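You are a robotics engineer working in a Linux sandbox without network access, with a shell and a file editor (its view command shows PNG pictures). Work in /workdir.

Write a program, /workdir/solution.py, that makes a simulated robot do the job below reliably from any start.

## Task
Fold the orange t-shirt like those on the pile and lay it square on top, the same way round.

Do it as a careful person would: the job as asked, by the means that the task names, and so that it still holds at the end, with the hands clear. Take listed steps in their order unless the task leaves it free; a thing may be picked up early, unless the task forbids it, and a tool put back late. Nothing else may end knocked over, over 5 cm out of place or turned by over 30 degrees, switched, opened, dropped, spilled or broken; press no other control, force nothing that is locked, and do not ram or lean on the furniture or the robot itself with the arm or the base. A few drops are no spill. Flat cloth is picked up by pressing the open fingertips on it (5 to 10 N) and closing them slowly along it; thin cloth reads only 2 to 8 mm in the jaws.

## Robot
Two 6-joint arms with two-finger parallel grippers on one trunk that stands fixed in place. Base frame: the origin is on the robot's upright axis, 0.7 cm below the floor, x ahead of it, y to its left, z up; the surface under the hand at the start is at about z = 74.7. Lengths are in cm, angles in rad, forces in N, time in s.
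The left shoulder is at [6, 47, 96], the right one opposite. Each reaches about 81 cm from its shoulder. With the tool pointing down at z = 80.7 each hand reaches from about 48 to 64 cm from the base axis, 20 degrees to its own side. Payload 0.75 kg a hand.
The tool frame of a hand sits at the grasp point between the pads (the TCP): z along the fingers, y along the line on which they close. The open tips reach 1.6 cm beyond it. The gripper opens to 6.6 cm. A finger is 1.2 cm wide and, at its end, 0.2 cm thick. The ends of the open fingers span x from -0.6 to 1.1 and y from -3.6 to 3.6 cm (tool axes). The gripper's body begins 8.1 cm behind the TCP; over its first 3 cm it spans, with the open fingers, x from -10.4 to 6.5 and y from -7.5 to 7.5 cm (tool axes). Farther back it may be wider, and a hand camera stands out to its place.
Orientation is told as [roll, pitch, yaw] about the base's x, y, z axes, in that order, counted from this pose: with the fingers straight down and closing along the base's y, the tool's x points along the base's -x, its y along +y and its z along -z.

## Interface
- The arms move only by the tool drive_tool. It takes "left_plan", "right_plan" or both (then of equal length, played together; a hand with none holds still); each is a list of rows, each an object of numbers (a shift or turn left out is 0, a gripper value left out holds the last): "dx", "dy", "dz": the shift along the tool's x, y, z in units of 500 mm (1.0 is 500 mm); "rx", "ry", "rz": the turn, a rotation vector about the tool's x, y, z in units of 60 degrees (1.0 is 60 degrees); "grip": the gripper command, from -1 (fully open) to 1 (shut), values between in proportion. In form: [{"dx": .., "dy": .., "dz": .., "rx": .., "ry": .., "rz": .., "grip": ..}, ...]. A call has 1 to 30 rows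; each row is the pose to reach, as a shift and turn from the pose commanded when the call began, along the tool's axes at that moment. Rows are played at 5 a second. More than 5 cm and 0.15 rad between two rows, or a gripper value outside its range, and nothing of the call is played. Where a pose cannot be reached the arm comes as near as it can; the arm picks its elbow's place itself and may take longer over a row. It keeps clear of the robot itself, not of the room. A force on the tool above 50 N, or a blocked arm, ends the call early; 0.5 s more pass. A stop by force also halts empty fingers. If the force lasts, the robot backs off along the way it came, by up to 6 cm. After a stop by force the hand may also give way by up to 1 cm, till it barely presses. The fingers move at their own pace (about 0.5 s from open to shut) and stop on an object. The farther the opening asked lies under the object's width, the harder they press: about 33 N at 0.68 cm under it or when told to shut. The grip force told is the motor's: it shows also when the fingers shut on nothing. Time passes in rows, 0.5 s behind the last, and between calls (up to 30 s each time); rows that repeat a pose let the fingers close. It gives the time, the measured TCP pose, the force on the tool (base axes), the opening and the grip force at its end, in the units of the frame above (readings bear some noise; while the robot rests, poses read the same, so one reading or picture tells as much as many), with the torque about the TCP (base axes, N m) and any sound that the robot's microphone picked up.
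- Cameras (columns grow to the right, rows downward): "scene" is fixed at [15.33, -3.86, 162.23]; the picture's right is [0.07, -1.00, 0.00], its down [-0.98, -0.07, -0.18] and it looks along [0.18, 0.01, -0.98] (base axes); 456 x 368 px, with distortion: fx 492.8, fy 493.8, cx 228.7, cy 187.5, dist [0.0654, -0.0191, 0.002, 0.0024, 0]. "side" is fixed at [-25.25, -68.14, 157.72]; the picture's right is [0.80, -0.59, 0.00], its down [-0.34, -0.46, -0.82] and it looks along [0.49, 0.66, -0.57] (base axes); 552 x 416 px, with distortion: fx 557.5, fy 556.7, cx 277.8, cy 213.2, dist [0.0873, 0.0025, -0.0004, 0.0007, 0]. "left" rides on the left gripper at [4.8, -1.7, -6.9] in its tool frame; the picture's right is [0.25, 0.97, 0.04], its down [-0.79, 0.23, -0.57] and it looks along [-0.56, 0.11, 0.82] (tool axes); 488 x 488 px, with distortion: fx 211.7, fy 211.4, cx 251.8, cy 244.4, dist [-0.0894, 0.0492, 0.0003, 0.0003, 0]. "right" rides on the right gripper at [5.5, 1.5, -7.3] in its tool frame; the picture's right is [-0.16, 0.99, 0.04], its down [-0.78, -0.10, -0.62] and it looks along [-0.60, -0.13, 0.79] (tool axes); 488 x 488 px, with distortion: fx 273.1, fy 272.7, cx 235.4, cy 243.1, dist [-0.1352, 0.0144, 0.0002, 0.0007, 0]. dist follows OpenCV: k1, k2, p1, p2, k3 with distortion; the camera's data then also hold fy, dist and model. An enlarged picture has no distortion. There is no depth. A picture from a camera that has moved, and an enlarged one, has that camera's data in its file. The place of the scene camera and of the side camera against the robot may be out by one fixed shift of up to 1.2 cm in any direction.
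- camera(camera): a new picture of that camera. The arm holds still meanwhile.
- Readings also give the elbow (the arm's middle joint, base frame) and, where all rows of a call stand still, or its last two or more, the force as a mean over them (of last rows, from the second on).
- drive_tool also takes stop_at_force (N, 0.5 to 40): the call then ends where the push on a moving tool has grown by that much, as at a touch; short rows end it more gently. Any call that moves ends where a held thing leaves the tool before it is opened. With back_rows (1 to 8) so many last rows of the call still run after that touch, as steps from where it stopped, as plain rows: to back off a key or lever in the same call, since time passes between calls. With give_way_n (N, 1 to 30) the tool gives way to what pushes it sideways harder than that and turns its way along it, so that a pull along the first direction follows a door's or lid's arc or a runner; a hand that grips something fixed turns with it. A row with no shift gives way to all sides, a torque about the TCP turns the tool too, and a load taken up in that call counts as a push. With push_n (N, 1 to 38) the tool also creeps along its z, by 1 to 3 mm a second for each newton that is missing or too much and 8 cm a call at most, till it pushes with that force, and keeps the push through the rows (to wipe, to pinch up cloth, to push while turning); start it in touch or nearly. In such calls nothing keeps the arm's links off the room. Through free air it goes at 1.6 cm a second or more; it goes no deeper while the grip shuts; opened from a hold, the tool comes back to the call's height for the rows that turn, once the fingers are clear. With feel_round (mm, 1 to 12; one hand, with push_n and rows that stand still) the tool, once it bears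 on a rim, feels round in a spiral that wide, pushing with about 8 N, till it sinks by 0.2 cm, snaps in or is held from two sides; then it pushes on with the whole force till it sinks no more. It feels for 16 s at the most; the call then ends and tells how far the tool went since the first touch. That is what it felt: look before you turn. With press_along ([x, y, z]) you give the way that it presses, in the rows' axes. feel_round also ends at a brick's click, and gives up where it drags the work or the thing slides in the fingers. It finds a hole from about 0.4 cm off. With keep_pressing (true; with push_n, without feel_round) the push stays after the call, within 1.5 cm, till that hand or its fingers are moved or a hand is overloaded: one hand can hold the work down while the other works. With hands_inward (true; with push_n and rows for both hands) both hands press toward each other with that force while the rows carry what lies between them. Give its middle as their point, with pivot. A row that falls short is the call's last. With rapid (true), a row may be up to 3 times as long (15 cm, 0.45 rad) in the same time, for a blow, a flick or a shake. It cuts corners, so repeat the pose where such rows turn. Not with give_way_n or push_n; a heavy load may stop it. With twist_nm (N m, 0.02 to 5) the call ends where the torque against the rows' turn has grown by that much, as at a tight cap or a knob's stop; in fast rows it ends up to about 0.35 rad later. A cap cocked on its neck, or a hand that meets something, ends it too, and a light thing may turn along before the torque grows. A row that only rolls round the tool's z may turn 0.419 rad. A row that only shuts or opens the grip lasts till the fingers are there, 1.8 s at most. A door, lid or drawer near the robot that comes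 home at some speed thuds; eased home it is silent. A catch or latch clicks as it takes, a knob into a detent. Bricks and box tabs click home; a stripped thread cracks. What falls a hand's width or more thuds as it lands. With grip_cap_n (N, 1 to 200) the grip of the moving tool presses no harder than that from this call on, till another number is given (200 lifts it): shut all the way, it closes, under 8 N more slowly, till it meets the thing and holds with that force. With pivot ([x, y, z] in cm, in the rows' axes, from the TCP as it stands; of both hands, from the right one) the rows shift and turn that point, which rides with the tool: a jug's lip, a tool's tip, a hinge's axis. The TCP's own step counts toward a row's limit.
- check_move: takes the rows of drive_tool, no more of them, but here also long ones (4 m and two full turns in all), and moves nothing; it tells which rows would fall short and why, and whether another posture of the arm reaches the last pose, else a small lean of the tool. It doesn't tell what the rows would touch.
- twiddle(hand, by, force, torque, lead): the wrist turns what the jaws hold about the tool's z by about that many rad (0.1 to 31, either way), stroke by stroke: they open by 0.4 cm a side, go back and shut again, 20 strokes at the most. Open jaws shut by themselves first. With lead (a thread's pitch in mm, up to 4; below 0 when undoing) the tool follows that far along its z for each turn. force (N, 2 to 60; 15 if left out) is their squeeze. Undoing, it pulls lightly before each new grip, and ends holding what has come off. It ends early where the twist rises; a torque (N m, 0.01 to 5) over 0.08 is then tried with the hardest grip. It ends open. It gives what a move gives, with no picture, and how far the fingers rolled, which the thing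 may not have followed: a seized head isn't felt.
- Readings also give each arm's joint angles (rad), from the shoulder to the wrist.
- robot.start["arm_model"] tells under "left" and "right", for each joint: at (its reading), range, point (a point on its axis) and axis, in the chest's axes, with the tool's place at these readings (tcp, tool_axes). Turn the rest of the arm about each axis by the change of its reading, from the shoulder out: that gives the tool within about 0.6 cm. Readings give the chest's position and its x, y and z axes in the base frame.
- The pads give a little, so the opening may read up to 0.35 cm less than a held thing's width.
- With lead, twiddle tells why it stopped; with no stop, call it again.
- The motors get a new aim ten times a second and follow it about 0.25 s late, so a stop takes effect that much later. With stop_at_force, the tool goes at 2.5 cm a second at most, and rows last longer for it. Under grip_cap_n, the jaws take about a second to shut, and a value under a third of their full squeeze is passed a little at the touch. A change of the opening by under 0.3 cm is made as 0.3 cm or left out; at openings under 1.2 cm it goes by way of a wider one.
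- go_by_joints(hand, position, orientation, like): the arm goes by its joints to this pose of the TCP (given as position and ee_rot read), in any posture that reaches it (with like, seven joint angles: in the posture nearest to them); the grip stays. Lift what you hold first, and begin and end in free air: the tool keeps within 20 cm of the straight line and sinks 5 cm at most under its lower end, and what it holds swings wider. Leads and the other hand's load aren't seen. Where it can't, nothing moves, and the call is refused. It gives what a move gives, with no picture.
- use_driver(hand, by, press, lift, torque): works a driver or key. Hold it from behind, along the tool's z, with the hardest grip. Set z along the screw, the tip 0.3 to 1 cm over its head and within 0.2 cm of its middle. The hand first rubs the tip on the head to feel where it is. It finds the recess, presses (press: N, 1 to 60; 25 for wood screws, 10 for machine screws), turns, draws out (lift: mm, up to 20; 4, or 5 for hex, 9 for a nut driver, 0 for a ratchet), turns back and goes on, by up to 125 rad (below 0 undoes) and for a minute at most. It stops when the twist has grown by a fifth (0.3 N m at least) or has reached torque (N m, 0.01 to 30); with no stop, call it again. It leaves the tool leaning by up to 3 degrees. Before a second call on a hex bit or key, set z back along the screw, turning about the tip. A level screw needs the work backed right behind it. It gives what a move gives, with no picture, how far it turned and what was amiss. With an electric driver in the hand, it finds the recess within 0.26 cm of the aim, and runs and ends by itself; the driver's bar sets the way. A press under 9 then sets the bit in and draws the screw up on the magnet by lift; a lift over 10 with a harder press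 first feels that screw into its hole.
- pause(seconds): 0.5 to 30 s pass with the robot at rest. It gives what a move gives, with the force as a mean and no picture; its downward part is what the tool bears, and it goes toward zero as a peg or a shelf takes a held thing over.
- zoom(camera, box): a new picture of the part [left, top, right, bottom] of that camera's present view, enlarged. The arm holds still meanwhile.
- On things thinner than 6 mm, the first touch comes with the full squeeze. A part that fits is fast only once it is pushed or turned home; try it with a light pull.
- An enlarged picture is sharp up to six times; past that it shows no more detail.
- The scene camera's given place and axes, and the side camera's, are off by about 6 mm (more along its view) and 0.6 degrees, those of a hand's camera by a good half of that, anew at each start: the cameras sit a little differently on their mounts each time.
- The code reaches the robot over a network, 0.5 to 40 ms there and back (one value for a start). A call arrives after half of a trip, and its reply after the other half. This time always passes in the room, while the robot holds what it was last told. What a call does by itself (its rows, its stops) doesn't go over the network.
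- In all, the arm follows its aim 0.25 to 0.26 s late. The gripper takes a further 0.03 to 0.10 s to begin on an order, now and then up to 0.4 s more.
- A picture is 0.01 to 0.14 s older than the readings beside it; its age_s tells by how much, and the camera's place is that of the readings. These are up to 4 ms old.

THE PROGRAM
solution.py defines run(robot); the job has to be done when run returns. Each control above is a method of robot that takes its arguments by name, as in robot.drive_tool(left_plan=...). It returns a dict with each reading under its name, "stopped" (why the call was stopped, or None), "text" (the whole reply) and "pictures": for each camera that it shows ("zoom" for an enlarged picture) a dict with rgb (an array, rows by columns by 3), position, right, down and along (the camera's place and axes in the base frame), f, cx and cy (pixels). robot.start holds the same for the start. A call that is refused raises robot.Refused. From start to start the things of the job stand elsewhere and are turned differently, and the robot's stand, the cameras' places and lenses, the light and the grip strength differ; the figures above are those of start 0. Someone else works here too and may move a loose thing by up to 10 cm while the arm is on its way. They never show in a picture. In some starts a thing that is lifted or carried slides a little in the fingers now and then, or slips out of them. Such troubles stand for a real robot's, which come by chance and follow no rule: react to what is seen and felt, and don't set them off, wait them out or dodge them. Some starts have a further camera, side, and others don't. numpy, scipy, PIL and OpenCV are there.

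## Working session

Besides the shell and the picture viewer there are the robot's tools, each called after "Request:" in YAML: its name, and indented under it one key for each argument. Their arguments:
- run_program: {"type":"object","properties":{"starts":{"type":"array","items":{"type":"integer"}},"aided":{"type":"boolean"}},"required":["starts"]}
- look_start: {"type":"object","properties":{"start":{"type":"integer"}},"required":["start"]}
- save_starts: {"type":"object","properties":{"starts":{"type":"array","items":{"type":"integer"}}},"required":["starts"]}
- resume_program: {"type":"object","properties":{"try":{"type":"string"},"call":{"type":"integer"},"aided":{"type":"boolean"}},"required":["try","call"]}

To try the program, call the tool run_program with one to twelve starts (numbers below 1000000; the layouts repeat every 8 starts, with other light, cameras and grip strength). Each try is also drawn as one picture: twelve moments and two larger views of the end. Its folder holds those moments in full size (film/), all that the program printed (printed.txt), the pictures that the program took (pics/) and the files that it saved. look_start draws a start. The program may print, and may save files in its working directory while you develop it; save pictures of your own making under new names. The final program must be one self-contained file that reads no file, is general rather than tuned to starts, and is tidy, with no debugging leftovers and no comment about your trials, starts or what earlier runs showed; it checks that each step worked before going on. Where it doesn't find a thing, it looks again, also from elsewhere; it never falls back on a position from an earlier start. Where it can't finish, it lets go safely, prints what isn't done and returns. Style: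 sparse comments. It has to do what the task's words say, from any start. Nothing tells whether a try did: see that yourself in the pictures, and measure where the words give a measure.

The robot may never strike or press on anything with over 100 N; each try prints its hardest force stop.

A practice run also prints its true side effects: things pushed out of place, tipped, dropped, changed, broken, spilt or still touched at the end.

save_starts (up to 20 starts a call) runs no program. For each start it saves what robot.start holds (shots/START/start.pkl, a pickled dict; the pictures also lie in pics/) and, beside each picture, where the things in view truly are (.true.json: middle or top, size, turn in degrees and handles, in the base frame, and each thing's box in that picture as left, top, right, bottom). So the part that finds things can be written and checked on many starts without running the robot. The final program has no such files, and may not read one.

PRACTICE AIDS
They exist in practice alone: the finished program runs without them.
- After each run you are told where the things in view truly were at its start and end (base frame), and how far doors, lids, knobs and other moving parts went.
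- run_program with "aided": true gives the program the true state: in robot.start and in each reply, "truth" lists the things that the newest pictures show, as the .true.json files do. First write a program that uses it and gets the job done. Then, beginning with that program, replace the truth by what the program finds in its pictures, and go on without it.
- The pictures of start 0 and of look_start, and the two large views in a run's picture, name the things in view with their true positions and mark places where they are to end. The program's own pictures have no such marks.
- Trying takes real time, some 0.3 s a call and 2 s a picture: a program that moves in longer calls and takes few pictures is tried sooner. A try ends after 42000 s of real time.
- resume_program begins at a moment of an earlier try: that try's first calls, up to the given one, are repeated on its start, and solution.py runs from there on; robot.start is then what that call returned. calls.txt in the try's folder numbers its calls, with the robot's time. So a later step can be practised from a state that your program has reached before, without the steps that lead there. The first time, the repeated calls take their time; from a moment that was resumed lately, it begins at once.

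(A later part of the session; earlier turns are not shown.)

```bash
cd /workdir/dev; cat job.py stack.py main.py
```

```text
STATIONS = ((34, 21, 119, -.035), (37.5, 20, 120, .15), (41, 19, 120, .34))
PILE_STATIONS = ((44, 44, 120, .3), (36, 46, 119, 0))
SEARCH_STATIONS = ((54, 36, 118, .45), (48, 13, 116, .4))
FOLDED = Block((0, 0), 0, 21.5, 19.5, 5.6)
THIN = .1
BITE = 3.9
import os, re; VAR = int(np.random.default_rng().integers(1000)); log('VAR', VAR, os.getcwd())  #D


class Failed(Exception):
    """The job cannot be finished."""


class Setback(Exception):
    """A step did not work; the shirt has to be looked at anew."""


class Missed(Setback):
    """A pinch caught nothing; the shirt still lies as it did."""


def expect(condition, trouble, kind=Setback):
    if not condition:
        raise kind(trouble)


class Bench:
    """Looking at the table, and the ways in which the hands handle cloth on it."""

    def __init__(self, robot):
        self.robot, self.rig = robot, Rig(robot)
        self.hands = self.left, self.right = self.rig.hands
        self.pile, self.covered, self.misses = None, False, []
        self.count = 0; self.truth = {}  #D

    def tiles(self, camera):
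        rows, columns = self.robot.start['pictures'][camera]['rgb'].shape[:2]
        w, h = columns // 2 + 6, rows // 2 + 6
        boxes = [[u, v, u + w, v + h] for v in ((0, rows - h) if camera == 'scene' else (0,)) for u in (0, columns - w)]
        replies = [self.robot.zoom(camera=camera, box=box) for box in boxes]
        self.truth.update({(t['name'], round(t['top_z']) if 'folded' in t['name'] else 0): t for r in replies for t in r.get('truth') or []})  #D
        return [reply['pictures']['zoom'] for reply in replies]

    def park(self, hands):
        routes = {}
        for hand in hands:
            raised, home = at(hand.pos, max(hand.pos[2], 100)), np.array([30, 45 * hand.side, 112])
            routes[hand] = [(raised, None), ((raised + home) / 2, upright(hand.outward(raised))), (home, DOWN, OPEN)]
        if not self.rig.move(routes):
            for hand in hands:
                hand.pos, hand.rot = routes[hand][-1][:2]
        for hand in hands:
            self.rig.settle(hand)

    def shoot(self, further):
        self.truth = {}  #D
        self.park(self.hands)
        views = [View(self.tiles('scene'))]
        for station in STATIONS + further:
            x, y, z, tilt = station
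            hands = [self.right] if station in PILE_STATIONS else self.hands
            self.rig.move({h: [((x, y * h.side, z), upright(0, tilt))] for h in hands}, rest=1)
            views += [View(self.tiles(h.name), (h.seen_pos, h.seen_rot)) for h in hands]
        return views

    def survey(self):
        """Line the cameras up, find the table by sight and touch, and find the pile."""
        self.known = views = self.shoot(PILE_STATIONS)
        z, links = register(views, [], 74.7, 2)
        self.table = find_table(views, np.concatenate([pairs[:, 0] for _, _, pairs in links]))
        self.top = polygon(self.table)
        for view in views:
            view.classify(z, self.top)
        self.z = self.touch(views, z)
        log('table z %.2f stereo %.2f' % (self.z, z), self.table.round(0).tolist())  #D
        self.rig.floor = self.z - .6
        links = register(views, [], self.z, .1, rough=False)[1]
        log('links', [sum(len(p) for a, b, p in links if v in (a, b)) for v in views])  #D
        sight = self.interpret(views, 'survey')
        self.home = self.pile.pose
        return sight

    def touch(self, views, z):
        room = ndimage.distance_transform_edt(self.top & ~np.any([v.cloth for v in views], 0)) / SCALE
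        hand = self.left
        spot = GRID.reshape(-1, 2)[np.argmax(np.minimum(room, 10) - .3 * abs(distance(GRID, hand.shoulder[:2]) - 46) - 9 * (GRID[..., 0] < 32))]
        self.rig.move({hand: [(at(spot, z + 20), DOWN), (at(spot, z + TIP + 4), DOWN)]})
        for _ in range(4):
            self.rig.move({hand: [(at(spot, z + TIP - 5), DOWN)]}, step=.5, stop_at_force=6)
            height = hand.seen_pos[2]
            self.rig.move({hand: [(hand.pos - .4 * UP, DOWN)]})
            if hand.seen_pos[2] > height - .25:
                self.rig.move({hand: [(at(spot, z + 20), DOWN)]})
                return height - TIP
        raise Failed('the table was not felt')

    def look(self, tag, further=()):
        views = self.shoot(further)
        for view, known in zip(views, self.known):
            view.error = known.error
        register(views[len(self.known):], self.known, self.z, .01)
        return self.interpret(views, tag)

    def glance(self, tag):
        """A look with the fixed camera alone, while the hands stay where they are."""
        view = View(self.tiles('scene'))
        view.error = self.known[0].error
        view.classify(self.z, self.top)
        sight = Sight([view], self.z, self.top, self.pile)
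        self.dump(sight, tag)  #D
        return sight

    def interpret(self, views, tag):
        for view in views:
            view.classify(self.z, self.top)
        pile = follow_block(views, self.z, self.pile) if self.covered else find_block(views, self.z, FOLDED, self.pile and self.pile.centre)
        if pile and (not self.pile or self.pile.guessed or distance(pile.centre, self.pile.centre) > 1.5 or len(views) >= len(self.known)):
            self.pile = pile
            log('pile', pile.centre, round(np.degrees(pile.angle)), np.array([pile.length, pile.width, pile.height]))  #D
        sight = Sight(views, self.z, self.top, self.pile)
        missing = 'pile' if not self.pile or self.pile.guessed else 'shirt' if sight.area < 100 and not self.covered else None
        if self.pile: self.dump(sight, tag)  #D
        if missing and len(views) <= len(self.known):
            return self.look(tag, PILE_STATIONS + SEARCH_STATIONS)
        expect(not missing, f'the {missing} was not found', Failed)
        return sight

    def dump(self, sight, tag):  #D
        self.count += 1; V = sight.views  #D
        self.tee = self.truth.get(('orange t-shirt', 0)); t = self.tee or {}  #D
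        log('LOOK', self.count, tag, 'area %.0f' % sight.area, t.get('own_corners'), t.get('neck'), t.get('lies_open'), 'real %.0f' % (time.time() - T0))  #D
        slabs = sorted((t for t in self.truth.values() if 'folded' in t['name']), key=lambda t: -t['top_z']); log(' slabs', [t['centre'][:2] for t in slabs])  #D
        if self.covered and slabs and t: P = Pose(*slabs[0]['centre'][:2], self.pile.angle); log(' true', P.local(np.array(t['corners'])[:, :2]).round(1).tolist(), 'pile', P.local(np.array(slabs[0]['corners'])[:, :2]).round(1).tolist(), 'neck', P.local(t['neck'][:2]), 'thick %.1f' % (t['top_z'] - slabs[0]['top_z']))  #D
        pack = [([{k: (cv2.imencode('.jpg', v, [cv2.IMWRITE_JPEG_QUALITY, 96])[1] if k == 'rgb' else v) for k, v in tile.items()} for tile in v.tiles], v.tool, v.error) for v in V]  #D
        pickle.dump(dict(views=pack, z=self.z, table=self.table, pile=self.pile.__dict__, truth=list(self.truth.values()), mask=np.packbits(sight.mask)), open('look%02d_%s.pkl' % (self.count, tag), 'wb'))  #D
        W = [v.seen * (1 / (1 + (distance(GRID, v.origin[:2]) / (v.origin[2] - self.z) * 3) ** 2)) ** 4 * (v.rgb.max(2) > 40) for v in V]  #D
        im = (sum(v.rgb * w[..., None] for v, w in zip(V, W)) / np.maximum(sum(W), 1e-12)[..., None]).clip(0, 255).astype('u1')  #D
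        cv2.imwrite('look%02d_%s.jpg' % (self.count, tag), im[..., ::-1])  #D

    def snap(self, tag, camera, point, size):  #D
        r_ = self.robot.camera(camera=camera); c = r_['pictures'][camera]; d = np.asarray(point) - c['position']; w = d @ c['along']  #D
        u, v, r = c['cx'] + c['f'] * (d @ c['right']) / w, c['cy'] + c['f'] * (d @ c['down']) / w, min(c['f'] * size / 2 / abs(w), 180)  #D
        u, v = np.clip(u, r, c['rgb'].shape[1] - r), np.clip(v, r, c['rgb'].shape[0] - r)  #D
        im = self.robot.zoom(camera=camera, box=[int(u - r), int(v - r), int(u + r), int(v + r)])['pictures']['zoom']['rgb']  #D
        t = next((t for t in r_.get('truth') or [] if 'own_corners' in t), None); t and log(' snap', tag, t['own_corners'], t['neck'], [h.gap for h in self.hands])  #D
        self.count += 1; cv2.imwrite('snap%02d_%s.jpg' % (self.count, tag), (im if camera in ('scene', 'side') else im[::-1, ::-1])[..., ::-1])  #D

    def watch(self, hand, eye, target):  #D
        d = np.subtract(target, eye); far = distance(hand.pos, eye) > 1  #D
        if far: self.rig.move({hand: [(at(eye, 104), upright(heading(d), .3), OPEN), (eye, upright(heading(d), np.pi / 2 + np.arcsin(unit(d)[2]) - .1))]})  #D

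    def peek(self, tag, always=False):  #D
        if always:  #D
            c = (self.left.fingertips + self.right.fingertips) / 2  #D
            self.snap(tag, 'scene', at(c, (c[2] + self.z) / 2), 40)  #D
            for h in self.hands: self.snap(tag, h.name, h.fingertips, 16)  #D
        elif tag in ('hung', 'lifted', 'above', 'half', 'lain'):  #D
            c = (self.left.fingertips + self.right.fingertips) / 2  #D
            self.snap(tag, 'side' if 'side' in self.robot.start['pictures'] else 'scene', at(c, (c[2] + self.z) / 2), 60 if tag in ('hung', 'taut') else 44)  #D

    def near_edge(self, *ys):
        return np.interp(ys, self.table[[0, 3], 1], self.table[[0, 3], 0]).max()

    @property
    def hem_line(self):
        return max(self.near_edge(-14, 14) + 1.5, 26.5)

    @property
    def pile_edge(self):
        return self.pile.corners()[:, 1].max()

    def carry(self, *stages, **options):
        """Move hands that hold cloth through stages, each of which has a pose for every hand."""
        expect(self.rig.move({h: [stage[h] for stage in stages] for h in stages[0]}, **options), 'an arm could not follow')
        self.check_hold(stages[0])

    def check_hold(self, hands, kind=Setback):
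        expect(all(THIN < h.gap < 2.5 for h in hands), 'a hand has no hold of the cloth', kind)

    def pinch_rot(self, hand, spot, way):
        return hand.pinching([at(spot, self.z), at(spot - 2.6 * way, self.z)], heading(way))

    def pinch(self, grips, gap=4.6, rots=None, tries=2):
        """grips: for each hand the spot where its fingers are to meet, and the way in which one of them sweeps there."""
        rots, sweeps, above = dict(rots or {}), {}, {}
        for hand, (spot, way) in grips.items():
            rot = rots.setdefault(hand, self.pinch_rot(hand, spot, way))
            log('pinch', hand.name, spot, round(np.degrees(heading(way))), None if rot is None else np.degrees(Rot.from_matrix(rot @ DOWN.T).as_euler('xyz')).round())  #D
            expect(rot is not None, 'the cloth is out of reach')
            sweeps[hand] = gap / 2 * at(rot[:2, 1] * (1 if rot[:2, 1] @ way > 0 else -1), -abs(rot[2, 1]))
            above[hand] = at(spot, self.z) - sweeps[hand] - (TIP + .9) * rot[:, 2]

        # Coming from behind takes up the joints' friction before the sweep begins.
        behind = {h: above[h] - 2 * unit(at(sweeps[h], 0)) for h in grips}
        routes = {h: [(behind[h] + 14 * UP, rots[h], opening(gap)), (behind[h] + 3.3 * UP, rots[h])] for h in grips}
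        self.misses += [spot for spot, _ in grips.values()]
        expect(self.rig.move(routes, rest=1), 'an arm could not get to the cloth')
        self.rig.steer({h: (above[h], rots[h]) for h in grips})
        self.press([{h: (h.pos + t * sweeps[h], h.rot, opening((1 - t) * gap)) for h in grips} for t in (0, 0, *np.linspace(0, 1, 7), 1)], 6)
        empty = {h: (spot + 1.6 * way, way) for h, (spot, way) in grips.items() if h.gap <= THIN}
        self.misses[-len(grips):] = [grips[h][0] for h in empty]
        if empty and tries > 1:
            self.let_go(empty)
            self.pinch(empty, gap, rots, tries - 1)
        self.check_hold(grips, Missed)

    def press(self, rows, force):
        before = {h: h.seen_pos - h.pos for h in rows[0]}
        if self.rig.play(rows, push_n=force):
            for hand in before:
                hand.pos = hand.pos + hand.rot[:, 2] * (.2 - (hand.lag + before[hand]) @ hand.rot[:, 2])
                hand.adrift = True

    def stroke(self, hand, rows, force):
        """Set the fingertips down and keep them pressed through these rows."""
        pos, rot, grip = rows[0]
        expect(self.rig.move({hand: [(pos + 12 * UP, rot, grip), (pos + 3.5 * UP, rot)]}, rest=1), 'an arm could not get to the cloth')
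        self.rig.steer({hand: (pos + .5 * UP, rot)})
        offset = hand.pos - pos - min(.3 * force, 1.2) * UP
        self.press([{hand: (pos + offset, hand.reaching(pos + offset, rot, .3), grip)} for pos, rot, grip in rows[:1] * 3 + rows[1:]], force)

    def lift_off(self, hands):
        self.rig.move({h: [(h.pos - at(h.lag, -3), None), (h.pos - at(h.lag, -12), None)] for h in hands}, step=2)

    def slide(self, hand, poses, height, force):
        """Slide folded cloth with the open fingertips, pressed on it and led through these poses."""
        farthest = max(poses, key=lambda p: distance(p.origin, hand.shoulder[:2]))
        yaw = hand.outward(farthest.origin) - farthest.angle
        stages = [{hand: (at(p.origin, self.z + height + TIP), upright(yaw + p.angle), OPEN)} for p in poses]
        rows = stages[:1] + [row for a, b in zip(stages, stages[1:]) for row in between(a, b, 2, .12)]
        self.stroke(hand, [row[hand] for row in rows[:28]], force)
        self.lift_off([hand])

    def let_go(self, hands, gap=4.5):
        self.rig.move({h: [(None, None, opening(gap)), (None, None), (h.pos + 10 * UP, None)] for h in hands})
GYRATION = 7.7
HOLD = 4.6
SCOOP_LEAN = 1.05
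PRINT_DEPTH = 15.2
PUSH_TILTS = (*np.arange(.4, .9, .02), *np.arange(.38, .08, -.02))


class Stacker(Folder):
    """Bringing the pile to where both hands reach it, laying the folded shirt on it and pushing it back."""

    def packet(self, sight, pose):
        """Pose of the folded shirt's middle, and its length."""
        pose = Pose(*middle(sight.mask), pose.angle)
        places = np.arange(-7, 8)
        for _ in range(2):
            sides, ends = sight.sides_at(pose, places), sight.ends_at(pose, places, 0)
            skew = (np.polyfit(places, sides.mean(1), 1)[0] - np.polyfit(places, ends[:, 1], 1)[0]) / 2
            pose = pose.shifted(0, sides.mean(), skew)
        length, widths = np.percentile(ends[:, 0], 80) - ends[:, 1].mean(), sides[:, 0] - sides[:, 1]
        log('packet', pose.origin, np.degrees(pose.angle), 'size %.1f %.1f' % (length, widths.mean()), 'fill %.2f' % (sight.area / length / widths.mean()), ends.T[:, ::2].round(1).tolist(), sides.T[:, ::2].round(1).tolist(), self.tee and (self.tee['corners'], self.tee['top_z'] - self.z))  #D
        expect(abs(length - 1 - self.pile.length) < 3 and abs(widths.mean() - self.pile.width) < 3.5
               and .85 < sight.area / length / widths.mean() < 1.06, 'the shirt is not folded to size')
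        return pose.shifted(ends[:, 1].mean() + length / 2), length

    def push_course(self, goal):
        """Poses of the pile on an arc towards the goal, and the pose, in the pile's frame, of the fingers that drive it so."""
< truncated lines 262-294 >
...      self.rig.move({hand: [(pos + hand.lag * UP, rot) for pos, rot in route]})
        self.rig.steer({hand: route[-1]})
        back = hand.pos - hand.lag * [1, 1, 0] - at(3.5 * frame(poses[len(route) - 1].angle + fingers.angle)[0], -1)
        self.rig.move({hand: [(back, None), (back + 15 * UP, None)]})
        self.pile = self.pile.moved(poses[len(route) - 1])
        return True

    def slide_pile(self, goal):
        pile = self.pile
        beyond = Pose(*goal.origin + 2.5 * unit(goal.origin - pile.centre), goal.angle + .1 * wrap(goal.angle - pile.angle))
        self.slide(self.right, [pile.pose, beyond], pile.height + 2 * self.covered, 4)
        self.pile = pile.moved(goal)

    def make_room(self, sight):
        """Slide the pile aside if it stands where the shirt is to be spread."""
        for _ in range(3):
            if self.pile_edge < -28.5:
                break
            self.slide_pile(Pose(max(self.pile.centre[0], self.near_edge(-30, -50) + 13), -43, 0))
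            sight = self.look('room', PILE_STATIONS)
        return sight

    def pile_at(self, pose, within, angle):
        return distance(pose.origin, self.pile.centre) < within and abs(wrap(pose.angle - self.pile.angle)) < angle

    def return_pile(self):
        """Bring the pile back to where it stood; where no hand reaches all the way, the left passes it to the right."""
        for _ in range(6):
            if self.pile_at(self.home, 2.2, .3):
                break
            x, y = self.pile.centre
            pushed = self.covered and distance(self.home.origin, self.pile.centre) > 1.5 and (
                self.push_pile(self.home, whole=y > -18) or (y > -20 and self.push_pile(Pose(min(x, 40), -22.5, 0))))
            if not pushed:
                self.slide_pile(self.home)
            self.look('pushed', PILE_STATIONS)
        log('home', self.home.origin, np.degrees(self.home.angle))  #D
        return self.pile_at(self.home, 4.5, .45)

    def tow(self, pose, goal, spin):
        """Draw the folded shirt along an arc by its leading edge, so that it turns without wrinkling."""
        poses, course, curvature = pose.arc(goal, spin)
        aside = np.clip(-GYRATION ** 2 * curvature, -6.3, 6.3)
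        spot = np.array([np.sqrt(7 ** 2 - aside ** 2), aside]) @ frame(course)
        poses.append(poses[-1].shifted(*pose.local(poses[1].origin), poses[1].angle - pose.angle))
        log('tow', pose.origin, round(np.degrees(pose.angle)), 'to', goal, round(np.degrees(pose.angle + spin)), 'spot', spot, len(poses))  #D
        self.slide(self.left, [p.shifted(*spot) for p in poses], 2.2, 3)
        return poses[-2]

    def bring_together(self, pose):
        """Slide the folded shirt, its open end towards the robot, and the pile side by side."""
        place = Pose(max(self.near_edge(12, 34) + 13, 40), 22, np.pi)
        stand = Pose(max(self.near_edge(-5, -32) + 12.5, 40), -16, 0)
        for _ in range(7):
            sight = self.look('packet', PILE_STATIONS if self.pile.centre[1] < -20 else ())
            pose, length = self.packet(sight, pose)
            spin = wrap(place.angle - pose.angle + 1) - 1
            shirt_there, pile_there = distance(pose.origin, place.origin) < 3.2 and abs(spin) < .25, self.pile_at(stand, 2.5, .2)
            if shirt_there and pile_there:
                return sight, pose, length
            if spin < -2.1:
                pose = self.tow(pose, place.world([-12, 0]), spin + np.pi / 2)
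            elif not shirt_there:
                pose = self.tow(pose, place.origin, spin)
            if not pile_there:
                self.slide_pile(stand)
        raise Setback('the shirt and the pile could not be brought together')

    def holding(self, pose, ahead, span, height, flip=0, gap=0, lean=1):
        """Poses of both hands, pointing at each other across a line ahead of the pose and rolled about it by flip.

        The span and the height are those of their lower fingertips."""
        poses = {}
        for hand in self.hands:
            rot = turn(-hand.side * lean * at(pose.axes[0], 0)) @ upright(pose.angle + hand.side * flip)
            tip = TIP * rot[:, 2] - (gap / 2 + .3) * np.sign(rot[2, 1]) * rot[:, 1]
            poses[hand] = at(pose.world([ahead, hand.side * span / 2]), self.z + height) - tip, rot
        return poses

    def scoop(self, grip, width):
        """Slide a finger under either side of the folded shirt and shut the other onto it."""
        start, under = width + 3.5, width - 9
        above = self.holding(grip, 0, start + 3, 13, 0, JAWS, SCOOP_LEAN)
        expect(self.rig.move({h: [(pos, rot, OPEN), (pos - 9.5 * UP, rot)] for h, (pos, rot) in above.items()}, rest=1),
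               'an arm could not get to the cloth')
        self.rig.steer(self.holding(grip, 0, start, .7, 0, JAWS, SCOOP_LEAN))
        self.peek('before', True)  #D
        give = {h: h.lag for h in self.hands}

        def follow(*stages):
            self.rig.move({h: [(pos + give[h], rot, opening(gap)) for span, height, gap, lean in stages
                               for pos, rot in [self.holding(grip, 0, span, height, 0, gap, lean)[h]]] for h in self.hands}, step=.7, rest=1)
            log('tips', [(grip.local((p := h.fingertips - (h.gap / 2 + .3) * np.sign(h.rot[2, 1]) * h.seen_rot[:, 1])[:2]).round(1).tolist(), round(p[2] - self.z, 1)) for h in self.hands])  #D
        follow((start, -.6, JAWS, SCOOP_LEAN), (under, -.6, JAWS, SCOOP_LEAN))
        self.peek('slid', True)  #D
        follow((under, 0, 3, .95), (under, 1, 0, .85))
        self.peek('shut', True)  #D
        self.check_hold(self.hands, Missed)

    def drape(self, end, span, drop):
        """Hang the shirt before the pile's edge and draw it over, till the hands stand at the end pose."""
        top, front = self.pile.height, -self.pile.length / 2 - 2 - self.pile.pose.local(end.origin)[0]
        self.carry(self.holding(end, front, span, top + drop + 5, 1.6), step=2.5)
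        self.rig.steer(self.holding(end, front, span, top + drop - 4, 1.6), step=2, rest=1)
        self.peek('above', True)  #D
        for ahead, height, flip in ((-9, drop - 4, 1.9), (-3, drop - 9, 2.3), (0, 1.8, 2.6)):
            self.check_hold(self.hands)
            self.rig.steer(self.holding(end, ahead, span, top + height, flip), 1 + (ahead == 0), step=1.5)
        self.check_hold(self.hands)

    def lay_on_pile(self, pose):
        """The shirt hangs from its shoulders; drawn over the pile, it comes to lie face up."""
        sight, pose, length = self.bring_together(pose)
        held = np.median(sight.ends_at(pose, range(-7, 8), 0)[:, 0]) - HOLD
        sides = sight.sides_at(pose, held + np.arange(-1, 2)).mean(0)
        pile, drop, span = self.pile, length / 2 + held, np.ptp(sides) - 5.5
        grip = pose.shifted(held, sides.mean(), np.pi)
        log('held', held, sides)  #D
        self.scoop(grip, np.ptp(sides))
        self.carry(self.holding(grip, 0, span, 6, .5), step=1.5)
        self.peek('raised', True)  #D
        self.carry(self.holding(grip, 7, span, 15, 1.3), self.holding(grip, 8, span, drop + 12, 1.6), step=2)
        self.peek('lifted', True)  #D
        log('span', span, distance(*(h.fingertips for h in self.hands)))  #D
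        end = pile.pose.shifted(held)
        for tolerance in (.8, 1, 1.2, 1.6):
            self.drape(end, span, drop)
            self.peek('lain', True)  #D
            ahead, aside = self.misplacement(length)
            if max(abs(ahead) - .4, abs(aside)) < tolerance:
                break
            self.carry(*(self.holding(end, back, span, pile.height + height, flip)
                         for back, height, flip in ((-4, drop - 6, 2.1), (-10, drop + 4, 1.6))), step=2)
            end = end.shifted(-ahead, -.15 * aside, np.clip(.07 * aside, -.25, .25))
            drop -= ahead
        else:
            raise Setback('the shirt does not come to lie square')
        self.covered = True
        opened, out = (self.holding(end, 0, width, pile.height + 1.8, 2.8, 3) for width in (span, span + 13))
        self.rig.move({h: [(opened[h][0] + h.lag, opened[h][1], opening(3)), (None, None), (out[h][0] + h.lag, out[h][1])] for h in self.hands}, step=1)
        self.peek('out', True)  #D
        self.rig.move({h: [self.holding(end, -5, span + 16, pile.height + height, flip)[h] for height, flip in ((10, 2.6), (18, 1))] for h in self.hands})

    def top_of_pile(self, views):
        """How far cloth juts out over the pile's left, right, collar end and crease, at a few places each; and where the print lies."""
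        pile, level = self.pile, self.z + self.pile.height + .8
        for view in views:
            view.classify(level, self.top)
        sight = Sight(views, level, polygon(pile.corners()))
        sides, ends = sight.sides_at(pile.pose, (-7, -4.5, 1, 6)), sight.ends_at(pile.pose, (-6, -2, 2, 6), 0)
        prints = [pile.pose.local(spot) for view in views for spot, _ in limes(view, level, 1.5)]
        over = np.concatenate([abs(sides.T) - pile.width / 2, abs(ends.T) - pile.length / 2])
        log('overhang', over.round(1).tolist(), 'lime', np.round(prints, 1).tolist())  #D
        return over, np.median(prints, 0) if prints else None

    def misplacement(self, length):
        """How far ahead and how far to the left the shirt's chest lies while the hands still hold it."""
        over, lime = self.top_of_pile(self.glance('lain').views)
        expect(lime is not None, 'the print does not show on top')
        return lime[0] - length / 2 + PRINT_DEPTH, (lime[1] + np.mean(over[0, :2] - over[1, :2])) / 2

    def take_off_pile(self):
        hand, pile = self.right, self.pile
        rot = hand.reaching(at(pile.centre, self.z + pile.height + TIP), upright(hand.outward(pile.centre)))
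        pos = at(pile.centre, self.z + pile.height + 2) - TIP * rot[:, 2]
        self.stroke(hand, [(pos, rot, opening(gap)) for gap in (*np.linspace(4, 0, 7), 0)], 3)
        self.peek('lifted')  #D
        self.carry({hand: (pos + 12 * UP, rot)}, step=2)
        self.peek('lifted')  #D
        self.carry({hand: (pos + 40 * UP, rot)})
        self.peek('lifted')  #D
class Job(Stacker):
    def __init__(self, robot):
        super().__init__(robot)
        self.lead = None
        self.hem_lays, self.fresh = 0, True

    def release(self):
        """Open both hands, after setting down what they still carry."""
        holder = next((h for h in self.hands if h.grip > .9 and h.gap > THIN and h.seen_pos[2] > self.z + 16), None)
        others = [h for h in self.hands if h is not holder]
        self.let_go(others, JAWS)
        self.park(others)
        if holder:
            spot = (42, 26) if holder is self.left else (40, 8)
            rot = upright(holder.outward(spot))
            self.rig.move({holder: [(at(holder.pos, self.z + 45), None), (at(spot, self.z + 45), rot), (at(spot, self.z + 9), rot)]})
            self.let_go([holder], JAWS)
            self.park([holder])

    def insist(self, step, *arguments):
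        """Repeat a step whose pinch came up empty."""
        for _ in range(2):
            try:
                return step(*arguments)
            except Missed:
                log('MISSED')  #D
                self.release()
        return step(*arguments)

    def lies_ready(self, sight, body):
        hem = body.pose.world(HEM_MIDDLE)
        collar_free = body.slopes.mean() - 2 * max(0, body.lacking.max() - 1) > 3.2 - self.hem_lays
        return (body.fit > .88 and body.spans.min() > 18.5 and collar_free and not sight.face_up
                and abs(body.pose.angle) < .15 and abs(hem[1]) < 3.5 and abs(body.pose.world([-17, 0])[1]) < 4
                and -3 < hem[0] - self.hem_line < 2.5)

    def unfold(self, sight, body):
        """Take the hem corners if they lie free, else the cuffs, else any tip."""
        sides = find_sides(sight) if sight.area > 650 else []
        ring = outline(sight.mask)
        hems = [body.hems] if body and body.fit > .85 and self.hem_lays < 3 else []
        cuffs = [body.cuffs] if body and body.spans.min() > 21 else []
        cuffs += [(s.cuff, ring[np.argmax(distance(ring, s.hem))]) for s in sides if distance(ring, s.hem).max() > 46]
        log('SIDES', [(s.sign, round(np.degrees(s.pose.angle)), s.cuff.round().tolist(), s.hem.round().tolist(), False) for s in sides], 'up', sight.face_up)  #D

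        def take(pairs):
            return any(distance(*tips) > 20 and self.take_tips(sight, sorted(tips, key=lambda tip: -tip[1])) for tips in pairs)
        lays, self.hem_lays = self.hem_lays, 0
        if take(hems):
            log('DO open_out')  #D
            wrong_face = sight.face_up and abs(body.pose.angle) < 1.2 and sight.area > 1350
            self.open_out(wrong_face)
            self.hem_lays = 1 if wrong_face else lays + 1
        elif take(cuffs):
            log('DO lay_taut')  #D
            self.lay_taut()
        else:
            log('DO loosen')  #D
            self.loosen(sight, sides)
        self.misses, self.fresh = [], True

    def advance(self, sight):
        """Take the shirt one step on; True once it lies on the pile."""
        body = find_body(sight) if sight.area > 750 else None
        if body: log('BODY', body.pose.world(HEM_MIDDLE), round(np.degrees(wrap(body.pose.angle))), 'fit %.2f surplus %d' % (body.fit, body.surplus), body.spans, body.lacking, body.slopes, sight.face_up)  #D
        if not (body and self.fresh and self.lies_ready(sight, body)):
            self.unfold(sight, body)
            return False
        log('DO fold')  #D
        self.fresh = False
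        for hand, height in zip(self.hands, (2, 2.5)):
            self.fold_sleeve(hand, sight, body.pose, height)
        self.insist(self.fold_corners, body.pose)
        self.insist(self.lay_on_pile, self.insist(self.fold_hem, body.pose))
        self.top_of_pile(self.look('top').views)
        return True

    def work(self, sight):
        for _ in range(30):
            try:
                if self.advance(self.make_room(sight)):
                    return expect(self.return_pile(), 'the pile is not back in its place', Failed)
            except (Setback, self.robot.Refused) as trouble:
                log('SETBACK', trouble)  #D
                self.release()
                self.covered, self.lead = False, None
            sight = self.look('open')
            if time.time() - T0 > LIMIT: raise Failed('out of time')  #D
        raise Failed('the shirt is not folded')


def run(robot):
    job = Job(robot)
    try:
        job.work(job.survey())
        log('DONE')  #D
    except (Failed, Setback, robot.Refused) as trouble:
        job.release()
        print('Not done:', trouble)
        log('FAILED', trouble)  #D
    except Exception: import traceback; log(traceback.format_exc()); print(traceback.format_exc()[-150:])  #D
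    pickle.dump(TRACK, open('track.pkl', 'wb')); log('real', time.time() - T0)  #D
LIMIT = 4200  #D
```

```bash
cd /workdir/dev; sed -n 24,62p stack.py; cat scene.py
```

```text
    def push_course(self, goal):
        """Poses of the pile on an arc towards the goal, and the pose, in the pile's frame, of the fingers that drive it so."""
        pile = self.pile
        shift = distance(goal.origin, pile.centre)
        spin = np.clip(wrap(goal.angle - pile.angle), -.09 * shift, .09 * shift)
        poses, course, curvature = pile.pose.arc(goal.origin, spin)
        way, across = frame(course)
        lines = np.outer(np.array([-2.9, 2.9]) - GYRATION ** 2 * curvature, across)
        depths = (np.array([pile.length, pile.width]) / 2 + np.sign(way) * lines) / np.maximum(abs(way), 1e-6)
        contacts = lines - np.outer(depths.min(1), way)
        return poses, Pose(*contacts.mean(0), heading(contacts[1] - contacts[0]) - np.pi / 2)

    def push_route(self, hand, poses, fingers):
        """Poses of the hand for as much of that course as it can reach."""
        route = []
        flip = abs(wrap(poses[len(poses) // 2].angle + fingers.angle - hand.outward(self.pile.centre))) > 1.9
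        for pose, gap in [(poses[0], 2.8), *((pose, -1.6) for pose in poses)]:
            spot, yaw = at(pose.world(fingers.world([-gap, 0])), self.z + 1.4), pose.angle + fingers.angle
            rot = hand.first_to_reach([spot], (upright(yaw, tilt) @ turn(flip * np.pi * UP) for tilt in PUSH_TILTS))
            if rot is None:
                break
            route.append((spot - TIP * rot[:, 2], rot))
        return route

    def push_pile(self, goal, whole=False):
        """Push low against the pile's side with the open fingers, as far as one hand can; False if none can."""
        poses, fingers = self.push_course(goal)
        hand, route = max(((h, self.push_route(h, poses, fingers)) for h in self.hands), key=lambda choice: len(choice[1]))
        log('push', self.pile.centre, round(np.degrees(self.pile.angle)), 'to', goal.origin, round(np.degrees(goal.angle)), 'fingers', fingers.origin, round(np.degrees(fingers.angle)), len(poses), hand.name, len(route) - 1)  #D
        if len(route) <= (len(poses) if whole else min(len(poses), 3)):
            return False
        (start, rot), *route = route
        self.rig.move({hand: [(at(start, self.z + 26), upright(hand.outward(start)), OPEN), (start + 13 * UP, rot), (start + 3 * UP, rot)]}, rest=1)
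        self.rig.steer({hand: (start, rot)})
        self.rig.move({hand: [(pos + hand.lag * UP, rot) for pos, rot in route]})
        self.rig.steer({hand: route[-1]})
        back = hand.pos - hand.lag * [1, 1, 0] - at(3.5 * frame(poses[len(route) - 1].angle + fingers.angle)[0], -1)
        self.rig.move({hand: [(back, None), (back + 15 * UP, None)]})
PRINT_OFFSET = 3.6
PATCH = np.moveaxis(np.mgrid[12:-12:-1 / 8, 12:-12:-1 / 8], 0, -1)


def chroma(rgb):
    logs = np.log(blur(rgb, .15) + 4)
    return logs[..., :2] - logs[..., 1:]


def frame(angle):
    return np.array([[np.cos(angle), np.sin(angle)], [-np.sin(angle), np.cos(angle)]])


def middle(mask):
    return GRID[mask].mean(0).astype(float)


def hull(points):
    return cv2.convexHull(np.float32(points))[:, 0].astype(float)


def depth_inside(corners, points):
    """How far points lie inside a convex polygon (negative: outside)."""
    edges = np.roll(corners, -1, 0) - corners
    normals = edges[:, ::-1] * [-1, 1] / np.linalg.norm(edges, axis=1, keepdims=True)
    normals *= np.sign(np.sum(normals * (corners.mean(0) - corners), axis=1, keepdims=True))
    return (np.asarray(points) @ normals.T - np.sum(normals * corners, axis=1)).min(-1)


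def find_table(views, spots):
    """Corners of the table: its grain is alike in all views only as far as its top goes."""
    agree, weight = np.zeros((2, *GRID.shape[:2]), 'f4')
    for i, a in enumerate(views):
        for b in views[:i]:
            agree += a.grain * b.grain
            weight += (a.grain ** 2 + b.grain ** 2) / 2 * (a.bare & b.bare)
    inner = polygon(hull(spots))
    slopes = np.concatenate([np.stack(np.gradient(v.grain), -1)[inner & v.bare] for v in views])
    axes = frame(wrap(heading(np.linalg.eigh(slopes.T @ slopes)[1][:, 1]), np.pi / 2))
    local, held = GRID @ axes.T, spots @ axes.T
    low, high = np.percentile(held, [8, 92], axis=0)
    steps = sum(np.linalg.norm(np.gradient(blur(np.log(v.rgb + 4), .3), axis=(0, 1)), axis=(0, 3)) * morph(v.rgb.max(2) > 0, cv2.MORPH_ERODE, 1.2)
                for v in views)
    limits = np.zeros((2, 2))
    for k in (0, 1):
        band = (local[..., 1 - k] > low[1 - k]) & (local[..., 1 - k] < high[1 - k])
        for j, (sign, begin) in enumerate(((-1, low[k]), (1, high[k]))):
            bins = np.floor(2 * sign * (local[..., k] - begin)).astype(int) + 8
            use = band & (bins >= 0)
            a, w, step = (np.convolve(np.bincount(bins[use], v[use], 400), np.ones(3), 'same') for v in (agree, weight, steps))
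            end = 8 + np.argmax(((a < .3 * w) | (w < 20))[8:])
            limits[j, k] = begin + sign * (end - 15.5 + np.argmax(step[end - 8:end + 8])) / 2
    return np.array([[limits[i, 0], limits[j, 1]] for i, j in ((0, 0), (1, 0), (1, 1), (0, 1))]) @ axes


class Block:
    """A stack of folded cloth as an upright box; angle is the heading of its collar end."""

    def __init__(self, centre, angle, length, width, height, guessed=False):
        self.centre, self.angle = np.array(centre, float), angle
        self.length, self.width, self.height = length, width, height
        self.axes, self.guessed = frame(angle), guessed

    @property
    def pose(self):
        return Pose(*self.centre, self.angle)

    def moved(self, pose, guessed=True):
        return Block(pose.origin, pose.angle, self.length, self.width, self.height, guessed)

    def corners(self, margin=0):
        half = np.array([self.length, self.width]) / 2 + margin
        return self.centre + np.array([[1, 1], [-1, 1], [-1, -1], [1, -1]]) * half @ self.axes

    def shadow(self, view, z, margin=0):
        """The part of the table that the block hides from a view."""
        eye, corners = view.place()[0], self.corners(margin)
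        return hull([*corners, *(eye[:2] + (corners - eye[:2]) * (eye[2] - z) / (eye[2] - z - self.height - margin))])


def rim(view, mask):
    """Points where mask borders on bare table in a view."""
    edge = morph(mask, cv2.MORPH_DILATE, .2) & ~mask
    return GRID[edge & view.clear][::2].astype(float)


def fit_block(views, z, guess, spread, reach=3.5):
    """The block whose outline suits all views best, and the share of the outline that lies on it."""
    start = np.array([*guess.centre, guess.angle, guess.length, guess.width, guess.height])
    x = start
    for reach, noise in ((reach, 1.), (2., .3)):
        rims = []
        for view in views:
            points = rim(view, view.cloth)
            points = points[depth_inside(Block(x[:2], *x[2:]).shadow(view, z), points) > -reach]
            rims.append(points[depth_inside(hull([*points, x[:2]]), points) < 3 * noise] if len(points) > 10 else points)

        def gaps(x):
            block = Block(x[:2], *x[2:])
            return np.concatenate([depth_inside(block.shadow(v, z), points) + .1 for v, points in zip(views, rims)])

        def residuals(x):
            g = gaps(x) / noise
            return np.concatenate([.3 * g / (1 + g ** 2) ** .4, (x - start) / spread])
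        x = least_squares(residuals, x, diff_step=1e-3, x_scale=[1, 1, .1, 1, 1, 1], max_nfev=25).x
    g = gaps(x)
    return Block(x[:2], *x[2:]), np.sum(abs(g) < .7) / (len(g) + 20)


def limes(view, z, height):
    """Middles and radii of the whole, round green prints that a view shows, taken to lie at height."""
    eye, found = view.place()[0], []
    shrink = (eye[2] - z - height) / (eye[2] - z)
    for blob in blobs(view.print, 35):
        centre, radius = cv2.minEnclosingCircle(np.float32(outline(blob)))
        if area(blob) > .72 * np.pi * radius ** 2 and view.cloth[morph(blob, cv2.MORPH_DILATE, .4)].all():
            found.append((eye[:2] + (middle(blob) - eye[:2]) * shrink, np.sqrt(area(blob) / np.pi) * shrink))
    return found


def find_block(views, z, like, near=None):
    """A folded shirt of about the size `like`, found by its print; None if no view shows one."""
    inside = np.any([v.cloth for v in views], 0) & ~np.any([v.clear for v in views], 0)
    spots, best = [], (None, .4)
    for lime, radius in (found for view in views for found in limes(view, z, like.height)):
        if any(distance(lime, s) < 3 for s in spots) or (near is not None and distance(lime, near) > 18):
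            continue
        spots.append(lime)

        def placed(angle):
            return Block(lime + PRINT_OFFSET * frame(angle)[0], angle, like.length, like.width, like.height)

        def cover(block):
            return 2 * inside[polygon(block.corners())].mean() - inside[polygon(block.corners(2))].mean()
        block = fit_block(views, z, max(map(placed, np.arange(0, 2 * np.pi, .1)), key=cover), [5, 5, .5, 2, 2, 1])[0]
        angle = block.angle + np.pi / 2 * np.round(wrap(heading(block.centre - lime) - block.angle) / (np.pi / 2))
        guess = Block(block.centre, wrap(angle), like.length, like.width, like.height)
        block, quality = fit_block(views, z, guess, [5, 5, .5, 1, 1, .5])
        if quality > best[1]:
            best = block, quality
    return best[0]


def follow_block(views, z, pile):
    """Where the pile stands with the shirt on it, given about where it should."""
    inside = np.any([v.cloth for v in views], 0) & ~np.any([v.clear for v in views], 0) & polygon(pile.corners(10))
    guesses = [Block(centre, pile.angle + spin, pile.length, pile.width, pile.height + 2.5)
               for centre in (pile.centre, middle(inside | polygon(pile.corners(-9)))) for spin in (0, -.4, .4)]
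    block, quality = max((fit_block(views, z, guess, [5, 5, .5, .5, .5, .7]) for guess in guesses), key=lambda fit: fit[1])
    log('follow', quality, block.length, block.width, block.height)  #D
    return pile.moved(block.pose, False) if quality > .3 else None


def relief(views, z, pose):
    """Heights over the table on the patch round a pose: those at which the views agree best."""
    heights, scores = np.arange(0, 15, .15), []
    for images in map(np.array, zip(*(view.weave(pose.world(PATCH), z + heights) for view in views))):
        count = np.count_nonzero(images, axis=0)
        scores.append(cv2.GaussianBlur((images.sum(0) ** 2 - (images ** 2).sum(0)) / np.maximum(count * (count - 1), 2), (0, 0), 4.5))
    return ndimage.median_filter(heights[np.argmax(scores, 0)], 11)


class Sight:
    """What one round of views shows of the shirt."""

    def __init__(self, views, z, table, pile=None):
        self.views = views
        free = [v.seen & ~polygon(pile.shadow(v, z, .8)) if pile else v.seen for v in views]
        cloth = np.any([v.cloth & f for v, f in zip(views, free)], 0) & ~np.any([v.clear for v in views], 0)
        cloth &= morph(table, cv2.MORPH_DILATE, 6)
        parts = [b for b in blobs(morph(morph(cloth, cv2.MORPH_OPEN, .3), cv2.MORPH_CLOSE, 1), 15) if area(b & table) > 15]
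        self.mask = ndimage.binary_fill_holes(parts[0]) if parts else cloth & False
        self.face_up = max(area((v.green | v.print) & f & self.mask) for v, f in zip(views, free)) > 15
        self.area = area(self.mask)
        self.depth = blur(ndimage.distance_transform_edt(self.mask) - ndimage.distance_transform_edt(~self.mask), .3) / SCALE

    def inward(self, xy, radius):
        """Direction into the cloth at a point of its outline."""
        return unit(middle((distance(GRID, xy) < radius) & self.mask) - xy)

    def tips(self):
        """Corners of the outline, the sharpest first."""
        points = outline(self.mask)
        filled = sample(cv2.filter2D(self.mask.astype('f4'), -1, disc(3) / disc(3).sum()), points)
        rank = np.argsort(np.argsort(filled))
        peaks = np.flatnonzero(rank == ndimage.minimum_filter1d(rank, 6 * SCALE, mode='wrap'))
        return points[peaks[np.argsort(rank[peaks])][:13]]

    def edge(self, start, way):
        """The last point of the cloth on a ray that starts inside it."""
        points = start + np.outer(np.arange(0, 40, .1), way)
        return points[np.argmax(sample(self.depth, points) < 0)]

    def sides_at(self, pose, places):
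        """For each place along the shirt, how far the cloth goes across: to the near side and to the far side."""
        return np.array([[pose.local(self.edge(pose.world([a, 0]), s * pose.axes[1]))[1] for s in (1, -1)] for a in places])

    def ends_at(self, pose, places, start):
        """For each place across the shirt, how far the cloth goes along: to the collar's end and to the other."""
        return np.array([[pose.local(self.edge(pose.world([start, c]), s * pose.axes[0]))[0] for s in (1, -1)] for c in places])
```

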